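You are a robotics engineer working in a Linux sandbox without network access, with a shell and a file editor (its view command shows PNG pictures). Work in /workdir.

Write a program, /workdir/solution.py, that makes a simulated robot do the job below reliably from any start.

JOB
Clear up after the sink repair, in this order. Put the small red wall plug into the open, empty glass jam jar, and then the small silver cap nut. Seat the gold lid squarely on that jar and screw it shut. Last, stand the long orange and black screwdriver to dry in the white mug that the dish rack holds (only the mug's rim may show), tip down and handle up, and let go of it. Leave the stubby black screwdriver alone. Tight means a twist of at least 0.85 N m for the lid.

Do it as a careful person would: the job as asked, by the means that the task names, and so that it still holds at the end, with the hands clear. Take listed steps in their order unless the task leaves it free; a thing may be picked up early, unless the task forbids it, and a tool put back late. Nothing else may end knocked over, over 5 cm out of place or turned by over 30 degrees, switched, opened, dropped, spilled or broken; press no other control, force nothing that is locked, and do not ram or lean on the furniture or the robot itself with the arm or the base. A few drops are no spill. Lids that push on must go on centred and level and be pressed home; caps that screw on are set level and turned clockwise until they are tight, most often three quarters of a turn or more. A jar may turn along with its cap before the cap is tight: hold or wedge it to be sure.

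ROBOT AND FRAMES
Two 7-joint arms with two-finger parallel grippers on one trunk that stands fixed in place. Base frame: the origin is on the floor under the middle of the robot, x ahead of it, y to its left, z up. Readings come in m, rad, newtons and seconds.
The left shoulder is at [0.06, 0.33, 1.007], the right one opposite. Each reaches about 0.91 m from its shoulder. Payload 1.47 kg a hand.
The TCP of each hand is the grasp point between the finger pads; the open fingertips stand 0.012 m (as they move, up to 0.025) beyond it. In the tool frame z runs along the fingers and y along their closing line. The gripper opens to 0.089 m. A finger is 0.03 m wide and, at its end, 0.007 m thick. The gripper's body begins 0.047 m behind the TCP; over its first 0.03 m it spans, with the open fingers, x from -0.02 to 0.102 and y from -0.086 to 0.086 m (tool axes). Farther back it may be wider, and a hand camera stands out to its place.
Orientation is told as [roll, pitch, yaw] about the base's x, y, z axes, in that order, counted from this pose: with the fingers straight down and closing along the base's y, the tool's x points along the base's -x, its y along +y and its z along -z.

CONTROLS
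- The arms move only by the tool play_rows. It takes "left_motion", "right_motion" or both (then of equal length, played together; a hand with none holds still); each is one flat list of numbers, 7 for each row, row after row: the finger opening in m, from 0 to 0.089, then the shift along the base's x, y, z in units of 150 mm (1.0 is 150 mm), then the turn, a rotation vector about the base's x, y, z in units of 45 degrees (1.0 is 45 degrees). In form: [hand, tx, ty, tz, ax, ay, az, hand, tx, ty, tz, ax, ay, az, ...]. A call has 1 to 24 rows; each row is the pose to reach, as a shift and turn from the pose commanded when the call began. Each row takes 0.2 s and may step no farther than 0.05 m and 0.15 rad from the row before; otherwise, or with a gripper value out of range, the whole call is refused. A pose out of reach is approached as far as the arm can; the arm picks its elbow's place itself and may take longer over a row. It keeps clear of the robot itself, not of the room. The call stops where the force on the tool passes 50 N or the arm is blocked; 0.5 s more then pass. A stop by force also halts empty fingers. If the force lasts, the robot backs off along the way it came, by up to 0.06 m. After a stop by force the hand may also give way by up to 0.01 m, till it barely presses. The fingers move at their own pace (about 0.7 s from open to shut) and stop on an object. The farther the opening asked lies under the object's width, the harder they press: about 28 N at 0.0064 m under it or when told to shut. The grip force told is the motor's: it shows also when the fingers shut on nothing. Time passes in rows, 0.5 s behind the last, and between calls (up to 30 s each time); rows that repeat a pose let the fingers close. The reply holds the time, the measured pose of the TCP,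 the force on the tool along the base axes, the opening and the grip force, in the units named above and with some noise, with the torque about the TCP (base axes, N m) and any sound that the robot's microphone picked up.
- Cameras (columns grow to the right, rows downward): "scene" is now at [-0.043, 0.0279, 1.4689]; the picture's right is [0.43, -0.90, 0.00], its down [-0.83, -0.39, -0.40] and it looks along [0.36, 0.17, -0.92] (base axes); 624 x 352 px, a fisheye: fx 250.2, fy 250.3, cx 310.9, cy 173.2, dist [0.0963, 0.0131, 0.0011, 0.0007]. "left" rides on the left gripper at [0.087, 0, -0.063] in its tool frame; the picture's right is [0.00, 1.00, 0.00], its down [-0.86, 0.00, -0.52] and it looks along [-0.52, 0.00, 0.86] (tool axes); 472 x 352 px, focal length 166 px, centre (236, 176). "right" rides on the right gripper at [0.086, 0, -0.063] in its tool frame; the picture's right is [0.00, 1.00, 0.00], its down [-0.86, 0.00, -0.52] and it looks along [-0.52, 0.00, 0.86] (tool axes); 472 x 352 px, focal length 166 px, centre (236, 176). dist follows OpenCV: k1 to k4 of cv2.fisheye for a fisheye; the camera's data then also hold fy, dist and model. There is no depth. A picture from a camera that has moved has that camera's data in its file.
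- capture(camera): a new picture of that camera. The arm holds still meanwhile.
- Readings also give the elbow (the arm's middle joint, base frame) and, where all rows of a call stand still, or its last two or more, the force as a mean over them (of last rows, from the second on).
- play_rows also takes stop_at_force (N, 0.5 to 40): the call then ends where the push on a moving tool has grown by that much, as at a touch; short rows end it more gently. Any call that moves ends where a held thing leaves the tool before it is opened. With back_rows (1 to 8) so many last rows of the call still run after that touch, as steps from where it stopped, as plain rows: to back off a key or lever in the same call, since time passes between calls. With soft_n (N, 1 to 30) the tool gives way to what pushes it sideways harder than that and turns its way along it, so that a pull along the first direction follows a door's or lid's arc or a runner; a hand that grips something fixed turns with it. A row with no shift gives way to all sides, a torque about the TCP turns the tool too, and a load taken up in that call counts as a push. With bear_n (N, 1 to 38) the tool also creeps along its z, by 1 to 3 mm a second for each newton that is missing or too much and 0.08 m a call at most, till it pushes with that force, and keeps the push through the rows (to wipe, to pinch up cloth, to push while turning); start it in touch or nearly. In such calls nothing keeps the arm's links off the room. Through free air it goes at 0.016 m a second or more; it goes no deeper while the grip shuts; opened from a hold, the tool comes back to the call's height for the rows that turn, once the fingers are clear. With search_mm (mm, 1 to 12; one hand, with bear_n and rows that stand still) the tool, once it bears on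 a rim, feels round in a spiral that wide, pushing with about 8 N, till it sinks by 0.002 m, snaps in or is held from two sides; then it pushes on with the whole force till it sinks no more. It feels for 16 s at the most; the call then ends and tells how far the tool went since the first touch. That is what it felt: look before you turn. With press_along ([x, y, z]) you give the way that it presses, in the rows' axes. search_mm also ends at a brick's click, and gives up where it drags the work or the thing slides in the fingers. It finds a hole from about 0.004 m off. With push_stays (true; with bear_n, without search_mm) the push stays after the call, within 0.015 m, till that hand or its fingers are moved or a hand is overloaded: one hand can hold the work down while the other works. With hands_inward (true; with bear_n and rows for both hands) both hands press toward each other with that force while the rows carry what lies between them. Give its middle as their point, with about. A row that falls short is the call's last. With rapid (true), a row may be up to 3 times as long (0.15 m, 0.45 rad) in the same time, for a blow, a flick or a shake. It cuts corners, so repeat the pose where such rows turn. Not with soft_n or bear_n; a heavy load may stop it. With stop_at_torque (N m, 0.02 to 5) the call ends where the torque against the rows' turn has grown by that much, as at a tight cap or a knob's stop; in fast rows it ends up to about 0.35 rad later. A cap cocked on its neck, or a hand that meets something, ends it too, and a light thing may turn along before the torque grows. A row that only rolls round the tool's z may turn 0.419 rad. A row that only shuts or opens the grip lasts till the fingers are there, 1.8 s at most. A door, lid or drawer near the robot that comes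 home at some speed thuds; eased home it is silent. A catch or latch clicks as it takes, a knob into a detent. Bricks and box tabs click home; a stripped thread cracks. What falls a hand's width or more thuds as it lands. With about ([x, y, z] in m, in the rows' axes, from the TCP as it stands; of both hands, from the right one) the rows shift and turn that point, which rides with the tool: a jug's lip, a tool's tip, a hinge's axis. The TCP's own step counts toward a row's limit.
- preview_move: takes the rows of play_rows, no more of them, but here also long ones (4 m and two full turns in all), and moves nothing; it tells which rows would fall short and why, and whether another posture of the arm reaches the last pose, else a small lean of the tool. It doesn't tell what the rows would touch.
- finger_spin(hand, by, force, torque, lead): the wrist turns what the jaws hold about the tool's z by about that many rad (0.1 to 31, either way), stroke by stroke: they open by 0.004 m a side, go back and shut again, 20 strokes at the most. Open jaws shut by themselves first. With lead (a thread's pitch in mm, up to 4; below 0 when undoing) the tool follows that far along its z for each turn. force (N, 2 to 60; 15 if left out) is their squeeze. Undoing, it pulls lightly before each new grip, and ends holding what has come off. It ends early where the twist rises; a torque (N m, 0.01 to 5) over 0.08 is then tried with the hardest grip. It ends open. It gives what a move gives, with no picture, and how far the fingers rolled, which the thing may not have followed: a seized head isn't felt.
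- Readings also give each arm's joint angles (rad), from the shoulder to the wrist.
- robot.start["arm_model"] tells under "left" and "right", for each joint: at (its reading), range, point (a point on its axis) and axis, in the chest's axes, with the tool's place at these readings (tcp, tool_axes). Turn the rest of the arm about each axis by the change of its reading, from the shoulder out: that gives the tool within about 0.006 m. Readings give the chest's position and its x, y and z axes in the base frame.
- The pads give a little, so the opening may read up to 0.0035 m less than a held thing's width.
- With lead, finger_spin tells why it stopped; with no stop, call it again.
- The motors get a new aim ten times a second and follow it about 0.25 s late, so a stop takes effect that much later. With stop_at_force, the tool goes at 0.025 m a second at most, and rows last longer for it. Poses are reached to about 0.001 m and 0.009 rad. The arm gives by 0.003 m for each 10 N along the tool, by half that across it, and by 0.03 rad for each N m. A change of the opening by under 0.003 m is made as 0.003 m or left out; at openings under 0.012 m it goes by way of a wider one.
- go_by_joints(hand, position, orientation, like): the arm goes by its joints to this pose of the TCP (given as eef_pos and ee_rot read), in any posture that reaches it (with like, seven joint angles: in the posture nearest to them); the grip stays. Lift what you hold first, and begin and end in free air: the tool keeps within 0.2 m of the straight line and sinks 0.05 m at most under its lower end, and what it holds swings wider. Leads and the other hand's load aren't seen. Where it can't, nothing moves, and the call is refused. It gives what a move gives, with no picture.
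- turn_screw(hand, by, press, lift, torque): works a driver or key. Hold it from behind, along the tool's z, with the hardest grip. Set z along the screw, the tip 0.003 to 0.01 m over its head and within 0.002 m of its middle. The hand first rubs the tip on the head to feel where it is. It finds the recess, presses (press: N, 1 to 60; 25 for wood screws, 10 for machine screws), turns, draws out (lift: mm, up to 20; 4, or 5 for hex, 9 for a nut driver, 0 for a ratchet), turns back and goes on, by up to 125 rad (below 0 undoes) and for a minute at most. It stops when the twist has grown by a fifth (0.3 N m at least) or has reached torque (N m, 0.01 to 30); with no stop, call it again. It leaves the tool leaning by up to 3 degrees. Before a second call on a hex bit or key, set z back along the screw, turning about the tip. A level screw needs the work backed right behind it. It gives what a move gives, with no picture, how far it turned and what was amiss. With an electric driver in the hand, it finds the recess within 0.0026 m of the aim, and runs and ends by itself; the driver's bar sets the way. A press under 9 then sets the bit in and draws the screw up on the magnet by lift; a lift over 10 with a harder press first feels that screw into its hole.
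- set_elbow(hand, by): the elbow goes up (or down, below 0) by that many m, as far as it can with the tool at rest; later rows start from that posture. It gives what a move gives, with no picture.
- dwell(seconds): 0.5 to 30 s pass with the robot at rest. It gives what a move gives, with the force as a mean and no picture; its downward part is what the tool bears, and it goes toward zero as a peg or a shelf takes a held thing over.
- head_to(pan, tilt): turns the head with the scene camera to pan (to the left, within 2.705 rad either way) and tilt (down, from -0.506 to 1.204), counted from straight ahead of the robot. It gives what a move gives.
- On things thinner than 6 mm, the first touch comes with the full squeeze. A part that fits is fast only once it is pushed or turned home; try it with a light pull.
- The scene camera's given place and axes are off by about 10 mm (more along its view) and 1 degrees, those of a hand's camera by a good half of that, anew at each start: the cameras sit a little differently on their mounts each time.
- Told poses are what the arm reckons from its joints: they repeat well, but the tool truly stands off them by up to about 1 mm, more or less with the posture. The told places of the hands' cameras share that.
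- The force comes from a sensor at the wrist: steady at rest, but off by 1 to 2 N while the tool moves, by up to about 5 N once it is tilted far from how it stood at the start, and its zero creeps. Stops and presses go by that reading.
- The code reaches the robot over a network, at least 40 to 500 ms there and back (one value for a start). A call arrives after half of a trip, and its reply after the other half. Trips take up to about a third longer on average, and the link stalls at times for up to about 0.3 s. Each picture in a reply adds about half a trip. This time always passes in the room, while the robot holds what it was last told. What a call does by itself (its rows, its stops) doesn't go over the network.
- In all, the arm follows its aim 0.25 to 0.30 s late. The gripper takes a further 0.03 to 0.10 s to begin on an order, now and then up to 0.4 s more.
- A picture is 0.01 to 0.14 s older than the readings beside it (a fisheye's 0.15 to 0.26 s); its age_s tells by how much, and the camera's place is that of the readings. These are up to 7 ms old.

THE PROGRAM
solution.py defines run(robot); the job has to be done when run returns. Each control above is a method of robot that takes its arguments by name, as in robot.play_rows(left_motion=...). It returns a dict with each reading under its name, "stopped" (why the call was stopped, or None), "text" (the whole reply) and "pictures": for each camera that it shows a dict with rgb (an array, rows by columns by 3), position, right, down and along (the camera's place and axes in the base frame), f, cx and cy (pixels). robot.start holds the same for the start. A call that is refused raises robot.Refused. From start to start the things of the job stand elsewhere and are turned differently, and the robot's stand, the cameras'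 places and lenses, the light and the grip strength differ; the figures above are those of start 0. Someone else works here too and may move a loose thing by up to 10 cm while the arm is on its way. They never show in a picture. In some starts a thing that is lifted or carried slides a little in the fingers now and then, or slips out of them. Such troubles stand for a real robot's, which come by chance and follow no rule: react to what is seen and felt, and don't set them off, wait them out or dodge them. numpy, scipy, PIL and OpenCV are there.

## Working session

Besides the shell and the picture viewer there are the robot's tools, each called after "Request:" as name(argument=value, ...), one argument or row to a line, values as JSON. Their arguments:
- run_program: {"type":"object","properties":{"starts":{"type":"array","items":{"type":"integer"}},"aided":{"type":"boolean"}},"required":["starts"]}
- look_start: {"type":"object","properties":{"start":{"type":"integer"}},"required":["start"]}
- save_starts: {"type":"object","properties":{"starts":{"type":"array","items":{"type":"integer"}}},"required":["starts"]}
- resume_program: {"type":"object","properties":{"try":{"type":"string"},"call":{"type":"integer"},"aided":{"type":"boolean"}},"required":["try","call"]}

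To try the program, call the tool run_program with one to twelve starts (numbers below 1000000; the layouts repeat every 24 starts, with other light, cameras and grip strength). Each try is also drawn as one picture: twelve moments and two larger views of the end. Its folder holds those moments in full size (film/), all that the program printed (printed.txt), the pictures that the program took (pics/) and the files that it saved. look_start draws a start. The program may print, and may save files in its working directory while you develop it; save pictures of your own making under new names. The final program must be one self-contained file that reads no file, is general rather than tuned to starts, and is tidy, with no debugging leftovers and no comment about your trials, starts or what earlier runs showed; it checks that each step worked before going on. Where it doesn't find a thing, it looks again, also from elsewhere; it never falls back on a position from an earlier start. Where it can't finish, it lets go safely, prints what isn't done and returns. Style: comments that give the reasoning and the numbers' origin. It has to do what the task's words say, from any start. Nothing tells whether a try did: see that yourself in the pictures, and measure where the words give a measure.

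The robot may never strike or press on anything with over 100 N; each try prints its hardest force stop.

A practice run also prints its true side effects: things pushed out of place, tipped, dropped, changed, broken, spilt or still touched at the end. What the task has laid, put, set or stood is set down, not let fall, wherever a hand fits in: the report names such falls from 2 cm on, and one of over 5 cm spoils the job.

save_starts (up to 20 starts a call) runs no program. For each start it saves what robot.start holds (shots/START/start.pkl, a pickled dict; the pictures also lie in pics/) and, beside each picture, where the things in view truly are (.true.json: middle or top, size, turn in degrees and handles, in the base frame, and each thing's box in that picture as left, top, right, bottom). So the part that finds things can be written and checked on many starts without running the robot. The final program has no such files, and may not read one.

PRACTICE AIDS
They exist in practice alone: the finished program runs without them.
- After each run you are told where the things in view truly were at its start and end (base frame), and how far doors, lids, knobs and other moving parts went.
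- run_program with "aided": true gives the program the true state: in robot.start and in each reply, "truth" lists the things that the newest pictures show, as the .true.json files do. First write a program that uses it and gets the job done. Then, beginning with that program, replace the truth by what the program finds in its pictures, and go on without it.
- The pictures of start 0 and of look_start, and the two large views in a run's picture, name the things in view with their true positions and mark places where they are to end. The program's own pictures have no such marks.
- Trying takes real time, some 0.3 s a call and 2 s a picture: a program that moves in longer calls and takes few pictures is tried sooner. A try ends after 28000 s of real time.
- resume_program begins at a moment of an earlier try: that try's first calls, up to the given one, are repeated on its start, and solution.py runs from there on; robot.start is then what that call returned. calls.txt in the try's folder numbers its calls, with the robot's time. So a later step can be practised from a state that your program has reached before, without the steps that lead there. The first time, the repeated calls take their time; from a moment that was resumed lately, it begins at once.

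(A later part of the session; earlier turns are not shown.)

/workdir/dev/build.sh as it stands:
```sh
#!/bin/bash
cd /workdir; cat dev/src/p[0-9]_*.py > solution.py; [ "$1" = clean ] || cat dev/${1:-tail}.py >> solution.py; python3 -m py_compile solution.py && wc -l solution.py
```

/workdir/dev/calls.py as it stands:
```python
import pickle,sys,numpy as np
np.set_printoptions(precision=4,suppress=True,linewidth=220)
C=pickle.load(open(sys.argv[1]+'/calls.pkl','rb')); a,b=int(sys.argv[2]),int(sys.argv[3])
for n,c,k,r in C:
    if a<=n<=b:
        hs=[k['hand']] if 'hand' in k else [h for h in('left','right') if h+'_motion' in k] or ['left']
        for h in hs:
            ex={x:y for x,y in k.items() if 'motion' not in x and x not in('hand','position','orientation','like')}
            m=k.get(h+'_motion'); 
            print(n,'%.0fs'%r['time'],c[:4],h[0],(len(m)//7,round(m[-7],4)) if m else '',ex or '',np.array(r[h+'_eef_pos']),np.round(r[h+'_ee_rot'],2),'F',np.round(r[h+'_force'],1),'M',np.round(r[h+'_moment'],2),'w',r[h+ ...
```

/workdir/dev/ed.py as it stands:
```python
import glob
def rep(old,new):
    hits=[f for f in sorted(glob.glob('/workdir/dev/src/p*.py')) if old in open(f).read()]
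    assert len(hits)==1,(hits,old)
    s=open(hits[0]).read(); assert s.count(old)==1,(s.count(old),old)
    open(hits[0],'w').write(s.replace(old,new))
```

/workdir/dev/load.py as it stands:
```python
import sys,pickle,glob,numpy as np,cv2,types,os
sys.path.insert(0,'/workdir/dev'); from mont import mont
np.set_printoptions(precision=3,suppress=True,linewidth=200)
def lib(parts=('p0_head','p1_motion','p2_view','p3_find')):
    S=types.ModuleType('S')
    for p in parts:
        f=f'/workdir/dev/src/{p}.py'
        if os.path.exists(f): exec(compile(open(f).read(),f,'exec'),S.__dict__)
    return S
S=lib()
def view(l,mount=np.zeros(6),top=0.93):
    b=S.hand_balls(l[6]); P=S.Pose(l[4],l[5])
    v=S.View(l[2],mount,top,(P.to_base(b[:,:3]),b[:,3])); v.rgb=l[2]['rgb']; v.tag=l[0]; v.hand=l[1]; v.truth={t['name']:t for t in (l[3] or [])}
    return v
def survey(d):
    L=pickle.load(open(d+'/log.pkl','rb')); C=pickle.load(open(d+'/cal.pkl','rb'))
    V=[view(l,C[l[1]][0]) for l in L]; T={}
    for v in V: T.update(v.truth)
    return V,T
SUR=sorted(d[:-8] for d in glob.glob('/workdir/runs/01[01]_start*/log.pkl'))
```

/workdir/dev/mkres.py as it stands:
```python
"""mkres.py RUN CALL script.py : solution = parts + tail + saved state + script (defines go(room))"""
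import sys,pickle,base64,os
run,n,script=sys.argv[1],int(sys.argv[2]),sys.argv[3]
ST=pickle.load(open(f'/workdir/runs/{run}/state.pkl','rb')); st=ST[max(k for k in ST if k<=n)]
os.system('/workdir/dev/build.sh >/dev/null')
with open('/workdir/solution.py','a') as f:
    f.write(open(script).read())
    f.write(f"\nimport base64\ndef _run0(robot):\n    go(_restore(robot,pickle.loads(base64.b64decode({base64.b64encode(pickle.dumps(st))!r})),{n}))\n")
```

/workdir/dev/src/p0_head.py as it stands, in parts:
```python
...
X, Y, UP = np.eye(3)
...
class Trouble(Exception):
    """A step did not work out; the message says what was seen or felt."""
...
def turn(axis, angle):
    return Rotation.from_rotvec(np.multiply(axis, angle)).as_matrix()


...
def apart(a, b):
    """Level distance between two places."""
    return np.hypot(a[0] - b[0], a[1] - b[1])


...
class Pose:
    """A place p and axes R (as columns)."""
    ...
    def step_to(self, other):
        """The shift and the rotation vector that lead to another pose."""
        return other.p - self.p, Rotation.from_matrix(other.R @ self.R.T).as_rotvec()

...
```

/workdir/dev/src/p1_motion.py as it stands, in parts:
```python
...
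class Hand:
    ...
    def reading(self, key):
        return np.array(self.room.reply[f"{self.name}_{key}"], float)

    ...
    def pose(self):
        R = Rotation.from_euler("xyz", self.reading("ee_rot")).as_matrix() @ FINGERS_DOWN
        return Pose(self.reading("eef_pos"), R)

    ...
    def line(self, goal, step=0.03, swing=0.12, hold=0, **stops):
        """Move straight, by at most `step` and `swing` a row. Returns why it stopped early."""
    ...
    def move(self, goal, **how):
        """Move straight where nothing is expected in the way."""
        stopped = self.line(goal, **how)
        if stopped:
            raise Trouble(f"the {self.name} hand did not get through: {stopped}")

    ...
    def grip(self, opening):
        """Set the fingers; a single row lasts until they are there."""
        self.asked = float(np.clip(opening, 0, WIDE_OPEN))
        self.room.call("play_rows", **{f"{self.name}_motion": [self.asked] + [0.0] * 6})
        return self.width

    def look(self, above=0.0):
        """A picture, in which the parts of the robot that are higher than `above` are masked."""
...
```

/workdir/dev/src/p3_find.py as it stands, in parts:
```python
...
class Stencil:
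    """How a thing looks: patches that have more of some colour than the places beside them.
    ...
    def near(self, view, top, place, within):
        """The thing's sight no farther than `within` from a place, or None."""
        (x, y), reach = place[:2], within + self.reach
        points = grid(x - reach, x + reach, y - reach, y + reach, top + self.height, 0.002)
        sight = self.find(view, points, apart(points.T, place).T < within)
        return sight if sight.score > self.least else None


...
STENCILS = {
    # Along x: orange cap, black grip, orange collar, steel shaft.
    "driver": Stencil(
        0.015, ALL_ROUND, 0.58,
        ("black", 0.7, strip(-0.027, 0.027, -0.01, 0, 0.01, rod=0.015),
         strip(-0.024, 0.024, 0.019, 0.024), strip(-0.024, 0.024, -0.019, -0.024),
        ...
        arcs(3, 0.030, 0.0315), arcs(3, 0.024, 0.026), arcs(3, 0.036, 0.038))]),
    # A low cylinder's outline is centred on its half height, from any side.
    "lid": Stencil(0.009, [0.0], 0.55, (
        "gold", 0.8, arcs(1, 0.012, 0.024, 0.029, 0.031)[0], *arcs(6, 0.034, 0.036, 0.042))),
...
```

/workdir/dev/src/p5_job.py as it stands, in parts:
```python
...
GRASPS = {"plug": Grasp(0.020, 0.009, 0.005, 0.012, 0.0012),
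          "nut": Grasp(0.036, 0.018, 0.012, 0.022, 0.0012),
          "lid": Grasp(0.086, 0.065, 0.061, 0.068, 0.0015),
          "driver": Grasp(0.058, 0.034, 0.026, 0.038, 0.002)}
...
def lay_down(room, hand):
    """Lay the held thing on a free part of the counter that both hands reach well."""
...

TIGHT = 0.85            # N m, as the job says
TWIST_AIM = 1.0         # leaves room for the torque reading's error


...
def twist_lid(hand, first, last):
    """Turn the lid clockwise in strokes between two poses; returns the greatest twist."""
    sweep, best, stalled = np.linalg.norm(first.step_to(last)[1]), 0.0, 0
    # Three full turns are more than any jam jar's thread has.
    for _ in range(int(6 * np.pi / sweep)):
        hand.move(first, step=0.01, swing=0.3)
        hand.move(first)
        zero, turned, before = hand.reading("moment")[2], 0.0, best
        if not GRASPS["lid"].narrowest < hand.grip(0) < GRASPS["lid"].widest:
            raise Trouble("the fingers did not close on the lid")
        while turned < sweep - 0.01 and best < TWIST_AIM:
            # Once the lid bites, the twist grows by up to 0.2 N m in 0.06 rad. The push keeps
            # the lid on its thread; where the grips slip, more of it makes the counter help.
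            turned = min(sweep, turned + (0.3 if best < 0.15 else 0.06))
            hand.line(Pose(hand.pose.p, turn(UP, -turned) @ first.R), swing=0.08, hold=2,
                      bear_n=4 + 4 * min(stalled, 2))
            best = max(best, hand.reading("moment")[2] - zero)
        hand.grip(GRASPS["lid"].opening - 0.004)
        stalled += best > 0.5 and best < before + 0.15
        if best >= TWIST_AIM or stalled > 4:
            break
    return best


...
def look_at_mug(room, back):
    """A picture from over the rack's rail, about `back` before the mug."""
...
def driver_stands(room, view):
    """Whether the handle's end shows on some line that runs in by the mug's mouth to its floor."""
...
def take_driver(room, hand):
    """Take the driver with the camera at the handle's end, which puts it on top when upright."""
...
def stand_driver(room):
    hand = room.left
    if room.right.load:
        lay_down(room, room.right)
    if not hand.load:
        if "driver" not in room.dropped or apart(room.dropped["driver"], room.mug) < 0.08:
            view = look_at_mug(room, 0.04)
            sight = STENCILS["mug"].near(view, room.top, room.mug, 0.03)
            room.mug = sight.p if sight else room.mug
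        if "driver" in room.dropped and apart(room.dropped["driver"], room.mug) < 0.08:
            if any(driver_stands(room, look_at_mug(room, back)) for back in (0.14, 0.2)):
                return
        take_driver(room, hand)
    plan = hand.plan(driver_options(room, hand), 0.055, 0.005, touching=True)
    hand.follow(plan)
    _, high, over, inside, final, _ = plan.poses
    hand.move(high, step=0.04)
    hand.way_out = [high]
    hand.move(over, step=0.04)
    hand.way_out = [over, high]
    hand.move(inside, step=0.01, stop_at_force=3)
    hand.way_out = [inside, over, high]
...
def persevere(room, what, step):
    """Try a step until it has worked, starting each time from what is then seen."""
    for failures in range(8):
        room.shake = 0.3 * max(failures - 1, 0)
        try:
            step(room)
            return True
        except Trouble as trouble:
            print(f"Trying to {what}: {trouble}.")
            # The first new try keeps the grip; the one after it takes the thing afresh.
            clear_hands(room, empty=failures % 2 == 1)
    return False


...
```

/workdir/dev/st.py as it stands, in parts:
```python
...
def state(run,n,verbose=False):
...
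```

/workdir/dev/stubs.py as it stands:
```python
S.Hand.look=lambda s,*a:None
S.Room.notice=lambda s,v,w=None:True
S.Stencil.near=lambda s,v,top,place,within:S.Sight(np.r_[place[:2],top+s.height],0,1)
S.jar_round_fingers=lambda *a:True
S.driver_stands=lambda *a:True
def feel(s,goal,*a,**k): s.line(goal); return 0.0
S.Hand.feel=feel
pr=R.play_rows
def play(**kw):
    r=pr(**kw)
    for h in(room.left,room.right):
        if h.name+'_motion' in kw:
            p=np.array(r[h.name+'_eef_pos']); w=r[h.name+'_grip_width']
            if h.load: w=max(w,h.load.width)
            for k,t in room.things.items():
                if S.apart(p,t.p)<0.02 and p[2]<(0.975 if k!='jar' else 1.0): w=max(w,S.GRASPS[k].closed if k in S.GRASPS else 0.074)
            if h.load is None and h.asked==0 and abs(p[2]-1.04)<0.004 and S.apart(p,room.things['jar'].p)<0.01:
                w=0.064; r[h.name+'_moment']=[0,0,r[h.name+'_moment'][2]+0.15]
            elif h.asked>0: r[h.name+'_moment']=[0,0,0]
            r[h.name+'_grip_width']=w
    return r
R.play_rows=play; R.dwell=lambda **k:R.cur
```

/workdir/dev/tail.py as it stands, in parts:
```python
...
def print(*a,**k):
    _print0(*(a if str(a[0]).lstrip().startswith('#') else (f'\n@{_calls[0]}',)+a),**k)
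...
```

```bash
cd /workdir; python3 dev/calls.py runs/021_start0 98 150 | cut -c1-190
```

```text
99 186s play r (1, 0.04)  [ 0.3694 -0.0629  1.0733] [0.  0.5 2.1] F [-1.1  2.6  0.4] M [-0.31 -0.11 -0.03] w 0.0396 0.1 
100 189s go_b r   [ 0.4366 -0.1496  1.121 ] [0.19 0.28 2.84] F [-0.7  2.3  0.4] M [-0.3  -0.07 -0.04] w 0.0396 0.0 
101 190s go_b r   [ 0.3924 -0.103   1.0964] [-0.    0.   -3.14] F [-0.3 -0.2  0.1] M [ 0.05 -0.03  0.  ] w 0.0396 0.2 
102 191s play r (2, 0.04) {'stop_at_force': 3.0} [ 0.3929 -0.1025  1.0768] [-0.    0.    3.14] F [ 0.  -0.2 -0.2] M [0.03 0.01 0.01] w 0.0396 0.0 
103 196s play r (21, 0.04) {'stop_at_force': 3.0} [ 0.3932 -0.1029  1.0563] [ 0.   -0.   -3.14] F [-0.3 -0.2  0.4] M [ 0.02 -0.01 -0.01] w 0.0396 0.5 stopped in row 17 (right 
104 197s play r (3, 0.04)  [ 0.3924 -0.1034  1.0965] [ 0.    0.   -3.14] F [ 0.1  0.1 -0.3] M [0.   0.01 0.01] w 0.0396 0.0 
105 198s go_b r   [ 0.3331 -0.1374  1.0871] [-0.    0.25 -2.61] F [-0.6  0.  -0.3] M [ 0.03 -0.09 -0.01] w 0.0396 0.2 
107 202s go_b r   [ 0.3297 -0.5201  1.1996] [-0.    0.    0.69] F [-0.1 -0.1 -0.2] M [ 0.02 -0.01  0.  ] w 0.0396 0.1 
108 203s play l (1, 0.089)  [0.3298 0.5197 1.2003] [-0.  -0.  -1.4] F [-0.1  0.   0.5] M [0.   0.   0.01] w 0.0888 0.0 
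109 209s go_b l   [ 0.3806 -0.0295  1.0562] [0.03 1.45 1.77] F [-2.   1.1 -0.2] M [-0.05  0.05  0.19] w 0.0888 0.1 
110 212s play l (2, 0.089) {'stop_at_force': 5} [ 0.3802 -0.0285  0.9966] [-0.04  1.45  1.71] F [-1.9  0.5  0.3] M [0.03 0.05 0.19] w 0.0888 0.1 
111 215s play l (8, 0.089) {'stop_at_force': 3} [ 0.3917 -0.0977  0.989 ] [-0.02  1.45  1.72] F [-2.   0.8  0.2] M [0.   0.05 0.18] w 0.0888 0.0 
112 217s play l (1, 0.0)  [ 0.3923 -0.0972  0.9891] [-0.02  1.44  1.72] F [-2.   0.8  0.2] M [-0.01  0.05  0.18] w 0.0753 27.8 
113 218s play r (1, 0.082)  [ 0.3299 -0.5197  1.1995] [-0.   0.   0.7] F [-0.1 -0.1 -0.2] M [ 0.03 -0.01  0.  ] w 0.0819 0.0 
114 220s go_b r   [ 0.3927 -0.1014  1.1183] [ 0.   -0.    2.04] F [ 0.   0.  -0.2] M [0.02 0.   0.  ] w 0.0819 0.0 
116 221s play r (2, 0.082)  [ 0.3936 -0.1023  1.0695] [-0.    0.    2.04] F [-0.1 -0.1 -0.1] M [ 0.03 -0.01  0.  ] w 0.0819 0.0 
117 223s play r (4, 0.082)  [ 0.3928 -0.1018  1.0384] [-0.   -0.    2.04] F [ 0.   0.1 -0.1] M [0.   0.   0.01] w 0.0819 0.1 
118 224s play r (1, 0.082)  [ 0.3927 -0.1009  1.0397] [ 0.   -0.    2.04] F [ 0.   0.  -0.1] M [0.   0.01 0.  ] w 0.0819 0.0 
119 226s play r (1, 0.0)  [ 0.3931 -0.1007  1.0397] [ 0.   -0.    2.04] F [ 0.   0.2 -0.2] M [-0.02  0.02 -0.01] w 0.0633 27.9 
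120 227s play r (6, 0.0) {'bear_n': 4} [ 0.3934 -0.1005  1.0397] [0.   0.   1.74] F [-0.6 -0.8  3.4] M [0.06 0.11 0.03] w 0.0633 27.6 
121 229s play r (6, 0.0) {'bear_n': 4} [ 0.3935 -0.1008  1.0396] [ 0.   -0.    1.43] F [ 0.5 -0.1  2.5] M [-0.04  0.26  0.04] w 0.0633 27.9 
122 230s play r (1, 0.082)  [ 0.3933 -0.1009  1.0381] [-0.01  0.    1.44] F [-0.3  0.4  0. ] M [-0.05 -0.03  0.  ] w 0.0816 0.1 
123 232s play r (3, 0.082)  [ 0.3929 -0.1021  1.0392] [0.   0.   2.04] F [-0.3 -0.8 -0.1] M [0.1 0.  0. ] w 0.0816 0.1 
124 232s play r (1, 0.082)  [ 0.3929 -0.1011  1.0393] [0.   0.   2.04] F [ 0.2  0.1 -0.3] M [0.   0.04 0.  ] w 0.0816 0.0 
125 234s play r (1, 0.0)  [ 0.3933 -0.1013  1.038 ] [0.   0.   2.04] F [-0.6 -0.1 -0.2] M [-0.02  0.02 -0.01] w 0.0645 28.0 
126 236s play r (6, 0.0) {'bear_n': np.int64(4)} [ 0.3932 -0.1014  1.0379] [ 0.   -0.    1.74] F [-0.8 -1.1  4.2] M [-0.13  0.35  0.06] w 0.0645 27.7 
127 238s play r (6, 0.0) {'bear_n': np.int64(4)} [ 0.3934 -0.1012  1.0377] [0.   0.   1.44] F [-1.1 -1.1  4.3] M [0.02 0.38 0.06] w 0.0645 27.8 
128 240s play r (1, 0.082)  [ 0.3936 -0.1013  1.0376] [0.   0.   1.44] F [ 0.2  0.  -0.2] M [0.02 0.04 0.  ] w 0.0816 0.1 
129 241s play r (2, 0.082)  [ 0.3928 -0.1009  1.0378] [-0.   -0.    2.03] F [0.  0.  0.1] M [0.01 0.   0.  ] w 0.0816 0.0 
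130 241s play r (1, 0.082)  [ 0.3932 -0.1014  1.0381] [-0.01 -0.    2.03] F [ 0.   0.  -0.2] M [ 0.01  0.01 -0.01] w 0.0816 0.1 
131 243s play r (1, 0.0)  [ 0.393  -0.1016  1.0383] [ 0.   -0.    2.04] F [-0.5 -0.1  0.3] M [-0.07  0.21 -0.06] w 0.0645 27.5 
132 245s play r (6, 0.0) {'bear_n': np.int64(4)} [ 0.3932 -0.1014  1.0381] [0.   0.   1.74] F [-1.  -0.8  3.7] M [-0.01  0.36  0.22] w 0.0645 27.9 
133 246s play r (3, 0.0) {'bear_n': np.int64(4)} [ 0.3932 -0.1016  1.0381] [0.   0.   1.68] F [-0.8 -1.6  3.9] M [-0.08  0.29  0.37] w 0.0645 27.7 
134 248s play r (3, 0.0) {'bear_n': np.int64(4)} [ 0.3932 -0.1016  1.038 ] [ 0.   -0.    1.62] F [-0.7 -1.6  4.1] M [-0.08  0.31  0.51] w 0.0645 28.2 
135 249s play r (3, 0.0) {'bear_n': np.int64(4)} [ 0.3932 -0.1013  1.038 ] [0.   0.   1.56] F [-1.  -2.2  4.1] M [-0.06  0.26  0.61] w 0.0645 28.0 
136 250s play r (3, 0.0) {'bear_n': np.int64(4)} [ 0.3931 -0.1013  1.038 ] [ 0.  -0.   1.5] F [-0.8 -2.   3.9] M [-0.05  0.29  0.75] w 0.0645 28.0 
137 251s play r (3, 0.0) {'bear_n': np.int64(4)} [ 0.3929 -0.1011  1.038 ] [0.   0.   1.44] F [-2.  -1.1  4.4] M [0.05 0.29 0.86] w 0.0645 27.7 
138 253s play r (1, 0.082)  [ 0.3931 -0.101   1.0379] [ 0.   -0.    1.44] F [-0.1  0.1 -0.3] M [ 0.    0.   -0.01] w 0.0816 0.0 
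139 254s play r (3, 0.082)  [ 0.3933 -0.1015  1.0372] [-0.    0.    2.01] F [ 0.   0.  -0.2] M [ 0.01  0.01 -0.01] w 0.0816 0.1 
140 255s play r (1, 0.082)  [ 0.3932 -0.1014  1.0396] [-0.    0.    2.03] F [-0.1  0.  -0.2] M [ 0.    0.   -0.01] w 0.0816 0.1 
141 257s play r (1, 0.0)  [ 0.3932 -0.1022  1.0399] [-0.01 -0.    2.03] F [ 0.  -0.1  2.3] M [0.02 0.03 0.  ] w 0.0639 27.8 
142 258s play r (3, 0.0) {'bear_n': np.int64(4)} [ 0.393  -0.1017  1.04  ] [-0.  0.  2.] F [-0.7 -1.5  4.1] M [0.11 0.   0.8 ] w 0.0639 28.5 
143 260s play r (4, 0.0) {'bear_n': np.int64(4)} [ 0.3931 -0.1009  1.04  ] [-0.  -0.   1.9] F [0.4 0.9 3.8] M [ 0.07 -0.25  0.41] w 0.0639 27.9 
144 261s play r (3, 0.0) {'bear_n': np.int64(4)} [ 0.3928 -0.1007  1.04  ] [-0.    0.    1.87] F [0.4 1.1 3.5] M [ 0.08 -0.21  0.86] w 0.0639 27.7 
145 262s play r (3, 0.0) {'bear_n': np.int64(4)} [ 0.3928 -0.1004  1.04  ] [0.  0.  1.8] F [-2.  -0.5  5.6] M [ 0.01 -0.22  0.96] w 0.0639 28.1 
146 263s play r (3, 0.0) {'bear_n': np.int64(4)} [ 0.3927 -0.1006  1.0399] [ 0.   -0.    1.73] F [-1.2 -0.5  4.3] M [ 0.   -0.23  0.99] w 0.0639 27.9 
147 266s play r (1, 0.082)  [ 0.3928 -0.1006  1.0398] [-0.   -0.    1.75] F [-0.1 -0.1 -0.5] M [ 0.03 -0.01 -0.01] w 0.0819 0.0 
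148 267s play r (1, 0.089)  [ 0.3928 -0.1006  1.0398] [-0.   -0.    1.75] F [-0.1 -0.1 -0.4] M [ 0.03 -0.01  0.  ] w 0.0888 0.0 
149 269s play r (6, 0.089)  [ 0.3934 -0.1031  1.1164] [0.01 0.   1.69] F [ 0.2 -0.2 -0.3] M [0.04 0.04 0.  ] w 0.0888 0.1 
150 270s go_b r   [ 0.3284 -0.5214  1.1997] [ 0.01  0.   -0.  ] F [-0.7  0.  -0.4] M [ 0.01 -0.07  0.  ] w 0.0888 0.0 
```

```bash
cd /workdir; cat > /tmp/r1.py <<'E'

def go(room):
    h=room.right
    for push in (2,4,12,20,4):
        h.line(Pose(h.pose.p,turn(UP,-0.15)@h.pose.R),swing=0.08,hold=3,bear_n=push)
        print(push,h.reading('force'),h.reading('moment'),h.other.reading('moment'))
    for k in range(4):
        h.grip(0.082); h.move(Pose(h.pose.p,turn(UP,0.3 if k else 0.75)@h.pose.R)); h.grip(0)
        for push in (4,4,12,12,4):
            h.line(Pose(h.pose.p,turn(UP,-0.06)@h.pose.R),swing=0.08,hold=3,bear_n=push)
            print(k,push,h.reading('ee_rot')[2],h.reading('force'),h.reading('moment'),h.other.reading('moment'))
E
python3 dev/mkres.py 021_start0 119 /tmp/r1.py
```

```text
(no output)
```

Request:
resume_program(
  try="021_start0",
  call=119,
)

```text
start 0: the program ran to its end; ended at 283 s after 37 calls; force stops 0; side effects: jam jar is still touched; jam jar/cap is still touched; picture: runs/024_start0/film.png
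truly, at the start (base frame, m): wall plug middle [0.426, 0.092, 0.935], turned -113.0 degrees; empty jam jar middle [0.394, -0.103, 0.979], turned -117.0 degrees; cap nut middle [0.554, -0.064, 0.938], turned -40.0 degrees; cross screwdriver middle [0.47, 0.19, 0.945], turned 0.0 degrees; lid middle [0.47, 0.01, 0.937], turned 0.0 degrees; stubby screwdriver middle [0.44, -0.26, 0.946], turned 0.0 degrees; mug middle [0.737, 0.214, 1.005], turned 100.0 degrees
truly, at the end (base frame, m): wall plug middle [0.399, -0.081, 0.938], turned -108.0 degrees; empty jam jar middle [0.393, -0.102, 0.979], turned -118.0 degrees; cap nut middle [0.393, -0.104, 0.942], turned 4.0 degrees; cross screwdriver middle [0.47, 0.19, 0.945], turned 0.0 degrees; lid middle [0.393, -0.102, 1.024], turned 173.0 degrees; stubby screwdriver middle [0.44, -0.26, 0.946], turned 0.0 degrees; dip bowl middle [0.655, -0.255, 0.96], turned 0.0 degrees; round table mat middle [0.675, -0.265, 0.931], turned 0.0 degrees; frying pan middle [0.56, -0.05, 0.703], turned 60.0 degrees; steel bowl middle [0.79, 0.03, 1.008], turned 0.0 degrees; dish rack middle [0.782, 0.127, 1.025], turned 0.0 degrees; nylon skimmer middle [0.835, -0.166, 1.091], turned -74.0 degrees
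truly, parts that move: glass wall cupboard flap turns from 0 (shut) to 85 (open) degrees: 0 at the start, 0 to 0 on the way, 0 at the end; sink tap spout turns from 0 (shut) to 60 (open) degrees: 0 at the start, 0 to 0 on the way, 0 at the end
```

```bash
cd /workdir; grep -v '^$' runs/024_start0/out.txt
```

```text
@120 2 [-0.1 -0.7  2.3] [0.04 0.05 0.04] [0.01 0.04 0.16]
@121 4 [-0.4 -0.7  4.1] [-0.06  0.07  0.06] [0.02 0.04 0.15]
@122 12 [-3.5 -2.7 13.7] [-0.09  0.25  0.05] [-0.02  0.07  0.16]
@123 20 [-4.1 -2.3 19.9] [-0.12  0.24  0.05] [-0.01  0.06  0.16]
@124 4 [ 0.9 -0.2  3.7] [ 0.1  -0.04  0.05] [0.05 0.05 0.13]
@128 0 4 1.976 [-1.1 -1.   3.5] [0.   0.09 0.05] [0.01 0.04 0.14]
@129 0 4 1.916 [-0.7 -0.8  3.5] [-0.04  0.08  0.05] [0.   0.05 0.14]
@130 0 12 1.855 [-4.2 -3.2 12.9] [-0.07  0.28  0.05] [0.03 0.08 0.15]
@131 0 12 1.791 [-4.  -2.9 12.7] [-0.04  0.21  0.03] [-0.02  0.06  0.19]
@132 0 4 1.737 [-1.  -1.4  3.7] [-0.01  0.1   0.05] [0.01 0.05 0.15]
@136 1 4 1.978 [-1.5 -0.8  3.6] [-0.02  0.09  0.05] [-0.01  0.04  0.15]
@137 1 4 1.916 [-1.4 -1.2  3.6] [-0.02  0.07  0.05] [-0.01  0.04  0.16]
@138 1 12 1.855 [-4.3 -3.3 12.9] [-0.04  0.29  0.06] [-0.04  0.02  0.16]
@139 1 12 1.793 [-4.6 -2.9 12.8] [-0.06  0.3   0.06] [-0.07  0.04  0.15]
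@140 1 4 1.731 [-1.2 -1.   3.5] [-0.01  0.12  0.04] [0.   0.04 0.16]
@144 2 4 1.973 [-1.3 -0.3  3.5] [-0.06  0.09  0.03] [0.03 0.07 0.14]
@145 2 4 1.916 [-1.2 -1.2  3.6] [0.02 0.09 0.16] [0.01 0.06 0.06]
@146 2 12 1.864 [-3.9 -2.9 12.2] [-0.08  0.22  0.22] [-0.01  0.1  -0.01]
@147 2 12 1.807 [-4.2 -3.3 12.8] [-0.03  0.25  0.36] [-0.01  0.09 -0.17]
@148 2 4 1.752 [-1.8 -1.3  4. ] [0.   0.08 0.51] [ 0.12  0.03 -0.3 ]
@152 3 4 1.995 [-1.4 -1.2  3.6] [-0.03  0.05  0.56] [-0.04  0.05 -0.32]
@153 3 4 1.932 [-2.6 -0.3  5.3] [-0.02  0.1   0.58] [-0.02  0.06 -0.37]
@154 3 12 1.867 [-4.7 -3.9 12.5] [-0.02  0.18  0.49] [-0.03  0.05 -0.22]
@155 3 12 1.814 [-4.3 -3.1 11.8] [-0.11  0.13  0.63] [-0.04  0.12 -0.37]
@156 3 4 1.752 [-2.3 -2.4  3.8] [0.02 0.05 0.58] [ 0.    0.08 -0.36]
@156 cpu 1
```

```bash
cd /workdir; cat > dev/twist.py <<'E'
import pickle,sys,numpy as np,glob
np.set_printoptions(precision=3,suppress=True,linewidth=220)
for run in sys.argv[1:]:
    C=pickle.load(open(run+'/calls.pkl','rb'))
    B=[c for c in C if 'bear_n' in c[2]]
    if not B: continue
    h='left' if 'left_motion' in B[0][2] else 'right'; o='left' if h=='right' else 'right'
    print(run,h,'grip',np.median([c[3][h+'_finger_force'] for c in B]),'holder',[c[3][o+'_finger_force'] for c in (B[0],B[-1])],'w',[c[3][o+'_grip_width'] for c in (B[0],B[-1])],'holder rot',B[0][3][o+'_ee_rot'])
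    if len(sys.argv)<=3:
        for n,c,k,r in B: print(n,k['bear_n'],np.array(r[h+'_eef_pos'])*1000,r[h+'_ee_rot'][2],'F',r[h+'_force'],'M',r[h+'_moment'][2],'w',r[h+'_grip_width'],r[h+'_finger_force'],'| F',r[o+'_force'],'M',r[o+'_moment'][2],r[o+'_grip_width'],r[o+'_finger_force'],np.array(r[o+'_eef_pos'])*1000,r[o+'_ee_rot'][2])
E
python3 dev/twist.py runs/02[12]_*; python3 dev/twist.py runs/022_start4 runs/022_start21
```

```text
runs/021_start0 right grip 27.9 holder [27.7, 22.8] w [0.0753, 0.0732] holder rot [-0.026, 1.447, 1.709]
runs/021_start20 right grip 27.75 holder [27.2, 28.1] w [0.0744, 0.0744] holder rot [-0.096, 1.541, 2.845]
runs/022_start10 right grip 27.8 holder [28.1, 28.2] w [0.0733, 0.0733] holder rot [0.014, 1.455, 1.45]
runs/022_start13 right grip 24.1 holder [23.5, 23.7] w [0.0757, 0.0757] holder rot [-0.033, 1.458, 1.405]
runs/022_start15 right grip 27.700000000000003 holder [27.6, 28.3] w [0.0756, 0.0756] holder rot [0.07, 1.456, -3.121]
runs/022_start18 right grip 25.65 holder [26.2, 25.5] w [0.0736, 0.0736] holder rot [0.035, 1.443, 1.475]
runs/022_start2 right grip 27.7 holder [27.7, 27.4] w [0.0755, 0.0755] holder rot [-0.016, 1.452, 2.926]
runs/022_start21 right grip 27.7 holder [27.9, 23.3] w [0.0749, 0.0732] holder rot [-0.004, 1.447, 1.436]
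runs/022_start4 right grip 27.85 holder [27.9, 27.0] w [0.0755, 0.0732] holder rot [0.012, 1.456, 3.1]
runs/022_start5 right grip 27.799999999999997 holder [27.6, 28.5] w [0.0736, 0.0736] holder rot [-0.019, 1.445, 1.421]
runs/022_start4 right grip 27.85 holder [27.9, 27.0] w [0.0755, 0.0732] holder rot [0.012, 1.456, 3.1]
168 4 [ 563.7 -173.1 1040.3] -3.039 F [-1.3, -4.1, 4.5] M 0.06 w 0.064 27.7 | F [0.1, 0.5, -2.4] M 0.22 0.0755 27.9 [ 559.3 -173.2  988.9] 3.1
169 4 [ 563.5 -172.9 1040.1] 2.941 F [-0.2, -3.7, 4.3] M 0.05 w 0.064 28.2 | F [0.2, 0.4, -2.4] M 0.23 0.0755 28.2 [ 559.2 -173.2  988.8] 3.091
170 4 [ 563.4 -173.1 1040.1] 2.645 F [0.6, -2.4, 2.9] M 0.05 w 0.064 28.0 | F [-0.4, 0.5, -2.4] M 0.27 0.0755 28.2 [ 559.1 -173.3  988.9] 3.084
175 4 [ 563.2 -173.4 1039.9] -3.038 F [-1.0, -1.6, 4.4] M 0.07 w 0.064 28.3 | F [-1.2, -0.1, -2.6] M 0.24 0.0755 28.1 [ 559.  -173.1  988.9] 3.098
176 4 [ 563.3 -173.3 1039.8] 2.942 F [0.6, -1.7, 4.6] M 0.29 w 0.064 27.9 | F [-0.8, 0.1, -2.5] M -0.01 0.0755 27.8 [ 559.1 -173.2  988.9] 3.075
177 4 [ 563.3 -173.4 1039.8] 2.883 F [1.1, -2.0, 4.2] M 0.41 w 0.064 27.7 | F [-0.9, 0.0, -2.6] M -0.14 0.0755 27.8 [ 559.1 -173.3  988.9] 3.065
178 4 [ 563.4 -173.4 1039.7] 2.828 F [0.2, -1.9, 3.4] M 0.54 w 0.064 27.5 | F [-0.5, 0.0, -2.6] M -0.3 0.0755 27.6 [ 559.1 -173.3  988.9] 3.066
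179 4 [ 562.8 -173.  1039.5] 2.768 F [-0.8, -2.3, 3.2] M 0.59 w 0.064 27.9 | F [-0.5, 0.4, -2.5] M -0.32 0.0755 28.1 [ 559.2 -173.3  988.9] 3.077
180 4 [ 563.1 -172.8 1039.4] 2.695 F [-0.6, -2.5, 3.4] M 0.63 w 0.0635 26.4 | F [-0.5, 1.0, -2.7] M -0.38 0.0755 27.3 [ 559.2 -173.2  988.9] 3.088
181 4 [ 563.3 -172.8 1039.3] 2.644 F [-1.0, -3.1, 4.9] M 0.72 w 0.0635 25.7 | F [-0.6, 1.2, -2.7] M -0.45 0.0755 28.1 [ 559.2 -173.2  988.9] 3.086
186 4 [ 563.1 -173.7 1040.2] -2.773 F [-0.8, -4.5, 4.7] M 0.76 w 0.0635 28.3 | F [-1.0, 2.3, -1.7] M -0.44 0.0755 28.0 [ 559.4 -172.7  988.9] 3.086
187 4 [ 562.9 -173.4 1040.1] -2.859 F [-1.0, -5.0, 4.6] M 0.92 w 0.0635 27.8 | F [-0.9, 2.8, -1.8] M -0.63 0.0755 28.3 [ 559.3 -172.6  988.9] 3.079
188 4 [ 563.  -173.3 1040.1] -2.915 F [0.2, -4.5, 4.2] M 1.0 w 0.0635 27.8 | F [-1.0, 3.3, -1.8] M -0.73 0.0755 27.7 [ 559.4 -172.5  988.9] 3.082
189 4 [ 563.1 -173.3 1040.1] -2.986 F [-1.4, -4.6, 3.8] M 0.98 w 0.0635 28.0 | F [-0.7, 3.0, -1.6] M -0.74 0.0755 27.9 [ 559.4 -172.6  988.9] 3.07
190 4 [ 562.  -172.3 1040. ] -3.047 F [-2.4, -4.0, 3.9] M 0.79 w 0.0635 28.4 | F [1.0, 2.0, -1.7] M -0.52 0.0755 28.1 [ 560.5 -172.2  988.8] 3.069
191 4 [ 561.7 -171.7 1040. ] -3.101 F [-3.3, -2.9, 3.9] M 0.75 w 0.0635 27.9 | F [2.2, 1.9, -2.0] M -0.46 0.0752 27.1 [ 561.4 -171.8  988.8] 3.082
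192 4 [ 561.5 -171.3 1040. ] 3.117 F [-3.5, -1.9, 3.9] M 0.61 w 0.0635 27.7 | F [2.8, 1.6, -2.2] M -0.34 0.0747 26.3 [ 562.  -171.3  988.9] 3.073
193 4 [ 561.9 -171.  1040.2] 3.055 F [-3.7, -0.8, 4.0] M 0.43 w 0.0635 28.1 | F [3.3, 1.1, -2.3] M -0.11 0.0735 23.1 [ 562.1 -171.1  988.9] 3.103
194 4 [ 561.4 -171.1 1040.2] 3.005 F [-5.0, -1.5, 4.5] M 0.61 w 0.0635 27.7 | F [5.3, 0.1, -2.6] M -0.34 0.0732 26.9 [ 562.5 -171.3  988.8] 3.088
195 4 [ 561.5 -171.1 1040.1] 2.96 F [-4.5, -2.3, 4.3] M 1.11 w 0.0635 27.8 | F [5.1, 1.2, -2.5] M -0.86 0.0732 27.0 [ 562.2 -171.5  988.8] 3.069
runs/022_start21 right grip 27.7 holder [27.9, 23.3] w [0.0749, 0.0732] holder rot [-0.004, 1.447, 1.436]
190 4 [ 512.7 -174.7 1040.1] 1.449 F [0.8, -0.5, 4.1] M 0.06 w 0.064 27.6 | F [-1.7, -0.4, -0.3] M -0.07 0.0749 27.9 [ 512.6 -168.8  989. ] 1.436
191 4 [ 512.6 -174.6 1039.9] 1.138 F [0.8, -0.6, 5.0] M 0.06 w 0.064 27.8 | F [-1.5, -0.6, -0.4] M -0.03 0.0749 27.7 [ 512.6 -168.7  989. ] 1.431
196 4 [ 512.8 -174.9 1039.8] 1.445 F [-1.2, 0.0, 3.0] M 0.06 w 0.0644 27.7 | F [-0.1, -0.7, -0.3] M -0.06 0.0749 28.1 [ 512.9 -168.7  989. ] 1.438
197 4 [ 512.9 -174.7 1039.6] 1.141 F [-2.1, -0.5, 4.3] M 0.06 w 0.0644 28.0 | F [0.2, -0.7, -0.2] M -0.01 0.0749 28.6 [ 512.9 -168.6  989. ] 1.442
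202 4 [ 513.  -174.  1039.8] 1.456 F [-1.8, 0.3, 3.5] M 0.26 w 0.0644 27.9 | F [-0.2, -0.5, 0.0] M -0.25 0.0749 27.5 [ 513.  -168.6  989.1] 1.466
203 4 [ 512.7 -174.1 1039.6] 1.382 F [-1.9, -0.7, 4.7] M 0.42 w 0.0644 27.3 | F [1.1, -0.9, -0.1] M -0.41 0.0749 28.0 [ 512.9 -168.6  989.1] 1.438
204 4 [ 512.5 -174.1 1039.6] 1.332 F [-0.8, 0.6, 4.7] M 0.52 w 0.0644 27.3 | F [0.6, -0.6, 0.0] M -0.51 0.0749 28.1 [ 512.7 -168.6  989. ] 1.436
205 4 [ 512.8 -174.1 1039.6] 1.262 F [-2.0, -0.8, 4.3] M 0.67 w 0.0644 27.2 | F [1.4, -0.7, 0.5] M -0.63 0.0749 27.8 [ 512.8 -168.5  989.1] 1.452
206 4 [ 512.5 -174.  1039.6] 1.204 F [0.3, 0.4, 3.7] M 0.79 w 0.0644 27.8 | F [0.6, -0.2, 0.1] M -0.72 0.0749 28.1 [ 512.5 -168.5  989. ] 1.415
207 4 [ 513.  -173.6 1039.6] 1.143 F [-1.3, 0.0, 4.4] M 0.83 w 0.0644 27.7 | F [1.8, -1.0, 0.8] M -0.8 0.0749 27.3 [ 512.7 -168.6  989.1] 1.433
212 4 [ 512.8 -174.1 1040.1] 1.712 F [-1.6, -0.3, 4.2] M 0.71 w 0.064 27.3 | F [1.5, -0.5, -0.1] M -0.73 0.0749 27.1 [ 512.7 -168.5  989. ] 1.405
213 4 [ 512.8 -172.9 1040.1] 1.616 F [0.1, 2.4, 4.3] M 0.63 w 0.064 27.7 | F [1.0, -1.5, 0.4] M -0.52 0.0732 23.3 [ 512.4 -169.2  989. ] 1.419
214 4 [ 513.  -172.4 1040.1] 1.58 F [-2.3, 2.3, 4.1] M 0.93 w 0.064 27.7 | F [2.2, -2.1, 0.2] M -0.86 0.0732 23.4 [ 512.5 -168.9  989. ] 1.423
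215 4 [ 512.8 -172.5 1040. ] 1.501 F [-1.5, 2.5, 4.0] M 1.0 w 0.064 28.0 | F [2.3, -2.1, 0.3] M -0.91 0.0732 23.3 [ 512.4 -168.9  989. ] 1.412
```

```bash
cd /workdir; cat > /tmp/d4.py <<'E'
import pickle,glob,numpy as np
np.set_printoptions(precision=1,suppress=True,linewidth=200)
for run in sorted(glob.glob('runs/02[12]_*')):
    L=pickle.load(open(run+'/log.pkl','rb')); ST=pickle.load(open(run+'/state.pkl','rb'))
    out=run[5:]+' '
    for i,l in enumerate(L):
        if l[0]=='approach' and l[10] and l[10][0]=='lid':
            T={t['name']:np.array(t['centre']) for t in l[3]}; p,Rm=l[4],l[5]
            nxt=ST[min(k for k in ST if k>l[9])]
            jar=nxt['things']['jar'][0]
            ej=(jar-T['empty jam jar'])@Rm if 'empty jam jar' in T else np.full(3,np.nan)
            el=l[10][1]-(T['lid']-p)@Rm
            out+=f'jar err {ej[:2]*1000} lid err {el[:2]*1000} miss {(ej-el)[:2]*1000}'
    print(out,[w for w in open(run+'/out.txt').read().split('~') if w.startswith('lower')][0][:15])
E
python3 /tmp/d4.py
```

```text
021_start0 jar err [0.2 0.7] lid err [-1.5 -0.1] miss [1.8 0.8] lower_lid -9.9 
021_start20 jar err [ 1.1 -0.1] lid err [-0.2  0.3] miss [ 1.3 -0.4] lower_lid -9.3 
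022_start10 jar err [0.2 0.2] lid err [-0.8  0.4] miss [ 1.  -0.2] lower_lid 0.5#1
022_start13 jar err [0.7 0.1] lid err [-0.1  1.2] miss [ 0.8 -1. ] lower_lid 0.6#9
022_start15 jar err [-0.2  0.1] lid err [-0.9 -0.4] miss [0.8 0.5] lower_lid -9.4 
022_start18 jar err [0.1 0.4] lid err [-1.5  0.1] miss [1.6 0.2] lower_lid 0.3#8
022_start2 jar err [ 0.2 -0.6] lid err [-0.9 -0.9] miss [1.1 0.2] lower_lid -9.4 
022_start21 jar err [ 0.4 -0.3] lid err [-0.9  0.2] miss [ 1.3 -0.5] lower_lid 0.4#1
022_start4 jar err [0.1 0. ] lid err [-2.1 -0.3] miss [2.1 0.4] lower_lid 0.5#1
022_start5 jar err [ 0.4 -0.4] lid err [-2.  -0.3] miss [ 2.4 -0.1] lower_lid -9.9 
```

```bash
cd /workdir; python3 - <<'E'
import sys; sys.path.insert(0,'dev')
from ed import rep
rep("""    # A low cylinder's outline is centred on its half height, from any side.
    "lid": Stencil(0.009, [0.0], 0.55, (""","""    # The lid's shaded side counts less than its top, so its outline centres 3/4 of the way up.
    "lid": Stencil(0.0115, [0.0], 0.55, (""")
rep("""    if room.right.load:
        lay_down(room, room.right)
    if not hand.load:
        if "driver" not in room.dropped or apart(room.dropped["driver"], room.mug) < 0.08:
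            view = look_at_mug(room, 0.04)
            sight = STENCILS["mug"].near(view, room.top, room.mug, 0.03)
            room.mug = sight.p if sight else room.mug
        if "driver" in room.dropped and apart(room.dropped["driver"], room.mug) < 0.08:
            if any(driver_stands(room, look_at_mug(room, back)) for back in (0.14, 0.2)):
                return
        take_driver(room, hand)
""","""    # If it left the fingers over the mug, it may stand there already.
    if ("driver" in room.dropped and apart(room.dropped["driver"], room.mug) < 0.08
            and any(driver_stands(room, look_at_mug(room, back)) for back in (0.14, 0.2))):
        return
    if room.right.load:
        lay_down(room, room.right)
    if not hand.load:
        # Seen from close by, the mug's place is surer than from the survey's far look.
        sight = STENCILS["mug"].near(look_at_mug(room, 0.04), room.top, room.mug, 0.03)
        room.mug = sight.p if sight else room.mug
        take_driver(room, hand)
""")
rep("""    sweep, best, stalled = np.linalg.norm(first.step_to(last)[1]), 0.0, 0
    # Three full turns are more than any jam jar's thread has.
    for _ in range(int(6 * np.pi / sweep)):
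        hand.move(first, step=0.01, swing=0.3)
        hand.move(first)
        zero, turned, before = hand.reading("moment")[2], 0.0, best
        if not GRASPS["lid"].narrowest < hand.grip(0) < GRASPS["lid"].widest:
            raise Trouble("the fingers did not close on the lid")
        while turned < sweep - 0.01 and best < TWIST_AIM:
""","""    sweep, best, stalled = np.linalg.norm(first.step_to(last)[1]), 0.0, 0
    tight = False
    # Three full turns are more than any jam jar's thread has.
    for _ in range(int(6 * np.pi / sweep)):
        hand.move(first, step=0.01, swing=0.3)
        hand.move(first)
        zero, turned, before = hand.reading("moment")[2], 0.0, best
        if not GRASPS["lid"].narrowest < hand.grip(0) < GRASPS["lid"].widest:
            raise Trouble("the fingers did not close on the lid")
        while turned < sweep - 0.01 and not tight:
""")
rep("""            best = max(best, hand.reading("moment")[2] - zero)
        hand.grip(GRASPS["lid"].opening - 0.004)
        stalled += best > 0.5 and best < before + 0.15
        if best >= TWIST_AIM or stalled > 4:
""","""            twist = hand.reading("moment")[2] - zero
            # A twist that falls means that a grip slips: no use going on with enough in hand.
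            tight = twist >= TWIST_AIM or best > max(twist, TWIST_ENOUGH)
            best = max(best, twist)
        hand.grip(GRASPS["lid"].opening - 0.004)
        stalled += best > 0.5 and best < before + 0.15
        if tight or stalled > 4:
""")
rep("""TWIST_AIM = 1.0         # leaves room for the torque reading's error
""","""TWIST_ENOUGH = TIGHT + 0.1      # with the thread's own drag (0.05) and the reading's error
TWIST_AIM = TIGHT + 0.15
""")
rep("TIGHT = 0.85            # N m, as the job says","TIGHT = 0.85    # N m, as the job says")
rep("for failures in range(8):","for failures in range(12):")
rep("room.shake = 0.3 * max(failures - 1, 0)","room.shake = 0.2 * max(failures - 1, 0)")
E
cat dev/t_plan.py dev/fake.py; dev/build.sh
```

```text
"""offline: whole job with a kinematic robot and perfect sight.  t_plan.py layouts [-v]"""
import sys,os,json,time,io,contextlib; sys.path.insert(0,'/workdir/dev')
from load import *
from fake import Fake
NAMES={'plug':'wall plug','nut':'cap nut','lid':'lid','jar':'empty jam jar','driver':'cross screwdriver','stubby':'stubby screwdriver'}
def layouts():
    out={}
    for n in range(24):
        T={}
        for m in (n,n+24,n+48):
            for f in glob.glob(f'/workdir/shots/{m}/pics/*.true.json'):
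                for t in json.load(open(f))['things']: T[t['name']]=t
        for k,ref in (('lid',(0.47,0.01)),('stubby screwdriver',(0.44,-0.26)),('dip bowl',(0.655,-0.255)),('dish rack',(0.782,0.127)),(None,None)):
            if k in T: off=np.array(T[k]['centre'][:2])-ref; break
        else: off=np.array([0.1,-0.1])
        d={k:(T[v]['centre'][:2],T[v]['yaw']) for k,v in NAMES.items() if v in T}
        d.setdefault('lid',(list(off+[0.47,0.01]),0)); d.setdefault('stubby',(list(off+[0.44,-0.26]),0)); d.setdefault('nut',(list(off+[0.55,-0.06]),0))
        d['mug']=list(off+[0.735,0.2]); out[n]=d
    return out
if not os.path.exists('/workdir/dev/layouts2.pkl'): pickle.dump(layouts(),open('/workdir/dev/layouts2.pkl','wb'))
LAY=pickle.load(open('/workdir/dev/layouts2.pkl','rb'))
def setup(n,verbose=False,jitter=None):
    S=lib(sorted(f[:-3] for f in os.listdir('/workdir/dev/src') if f.endswith('.py')))
    R=Fake(S,n,verbose); room=S.Room(R); d=LAY[n]; room.mug=np.r_[d['mug'],1.051]; room.surveyed=True
    for k in NAMES:
        yaw=np.radians(d[k][1]+(90 if k=='plug' else 0)); p=np.r_[d[k][0],0.93+S.STENCILS[k].height]-S.heading(yaw)*{'driver':0.058,'stubby':0.0185}.get(k,0)
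        room.things[k]=S.Sight(p,yaw,0.9)
    exec(open('/workdir/dev/stubs.py').read(),dict(S=S,R=R,room=room,np=np))
    return S,R,room
def job(n,verbose=False,prep=None):
    S,R,room=setup(n,verbose); out=[]; t=time.process_time()
    if prep: prep(S,room)
    room.park(room.left)
    f0=S.Hand.follow; worst=[0,0]
    def follow(h,plan):
        if plan: worst[0]=max(worst[0],plan.cost); worst[1]=max(worst[1],len(plan.way)*bool(h.load))
        f0(h,plan)
    S.Hand.follow=follow; ld=S.lay_down
    def lay(*a,**k): out.append('LAY'); return ld(*a,**k)
    S.lay_down=lay
    for what,step in (('plug',lambda:S.put_in_jar(room,'plug')),('nut',lambda:S.put_in_jar(room,'nut')),('seat',lambda:S.seat_lid(room)),('screw',lambda:S.screw_lid(room)),('driver',lambda:S.stand_driver(room))):
        worst[:]=0,0
        try:
            with contextlib.redirect_stdout(sys.stdout if verbose else io.StringIO()): step()
            out.append(f'{what} {worst[0]:.1f}'+'+'*(worst[1]-1))
        except S.Trouble as e:
            import traceback; fr=[f for f in traceback.extract_tb(e.__traceback__) if 'p5' in f.filename or 'p6' in f.filename][-1]
            out.append(f'{what} FAIL({fr.name}:{fr.lineno} {str(e)[:32]})')
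            for h in(room.left,room.right): h.load=None; h.way_out=[]; R.set(h.name,R.start[h.name+'_joint angles'])
            room.reply=R.cur; room.things.pop(what,None)
    print(n,np.round(LAY[n]['mug'],2),' | '.join(out),f'calls {R.n} cpu {time.process_time()-t:.0f}',flush=True)
if __name__=='__main__':
    for n in (range(24) if sys.argv[1]=='all' else range(int(sys.argv[1][1]),24,2) if sys.argv[1][0]=='h' else map(int,sys.argv[1].split(','))): job(n,'-v' in sys.argv)
"""kinematic stand-in for the robot, to check planning offline"""
import pickle,sys,numpy as np,copy,json,glob
from scipy.spatial.transform import Rotation as Rot
class Fake:
    class Refused(Exception): pass
    def __init__(s,S,n,verbose=True):
        s.S=S; s.start=pickle.load(open(f'/workdir/shots/{n}/start.pkl','rb')); s.cur=dict(s.start); s.v=verbose; s.n=0
        chest=S.Pose(s.start['chest position'],np.transpose(s.start['chest axes']))
        s.arm={h:S.Arm(s.start['arm_model'][h],chest) for h in('left','right')}
    def set(s,h,q):
        P=s.arm[h].pose_at(np.array(q)); s.cur=dict(s.cur); s.cur[h+'_joint angles']=list(q); s.cur[h+'_eef_pos']=list(P.p)
        s.cur[h+'_ee_rot']=list(Rot.from_matrix(P.R@s.S.FINGERS_DOWN).as_euler('xyz')); s.cur['stopped']=None; s.cur['text']=''; s.n+=1
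    def go_by_joints(s,hand,position,orientation,like):
        s.set(hand,like)
        if s.v: print('go',hand,np.round(position,3),np.round(like,2))
        return s.cur
    def play_rows(s,**kw):
        for h in('left','right'):
            if h+'_motion' in kw:
                rows=np.reshape(kw[h+'_motion'],(-1,7)); q=np.array(s.cur[h+'_joint angles']); P=s.arm[h].pose_at(q)
                for r in rows:
                    G=s.S.Pose(P.p+r[1:4]*0.15,Rot.from_rotvec(r[4:]*np.pi/4).as_matrix()@P.R)
                    q=s.arm[h].solve([G],[q],8)[0][0]
                s.set(h,q); s.cur[h+'_grip_width']=rows[-1,0]
        return s.cur
    def capture(s,camera): return {'pictures':{camera:None},'truth':[{'name':'mug','centre':[0.737,0.214,1.0]}]}
if __name__=='__main__':
    sys.path.insert(0,'/workdir'); import solution as S,os
    os.chdir('/tmp'); S.run(Fake(S,int(sys.argv[1])))
1688 solution.py
```

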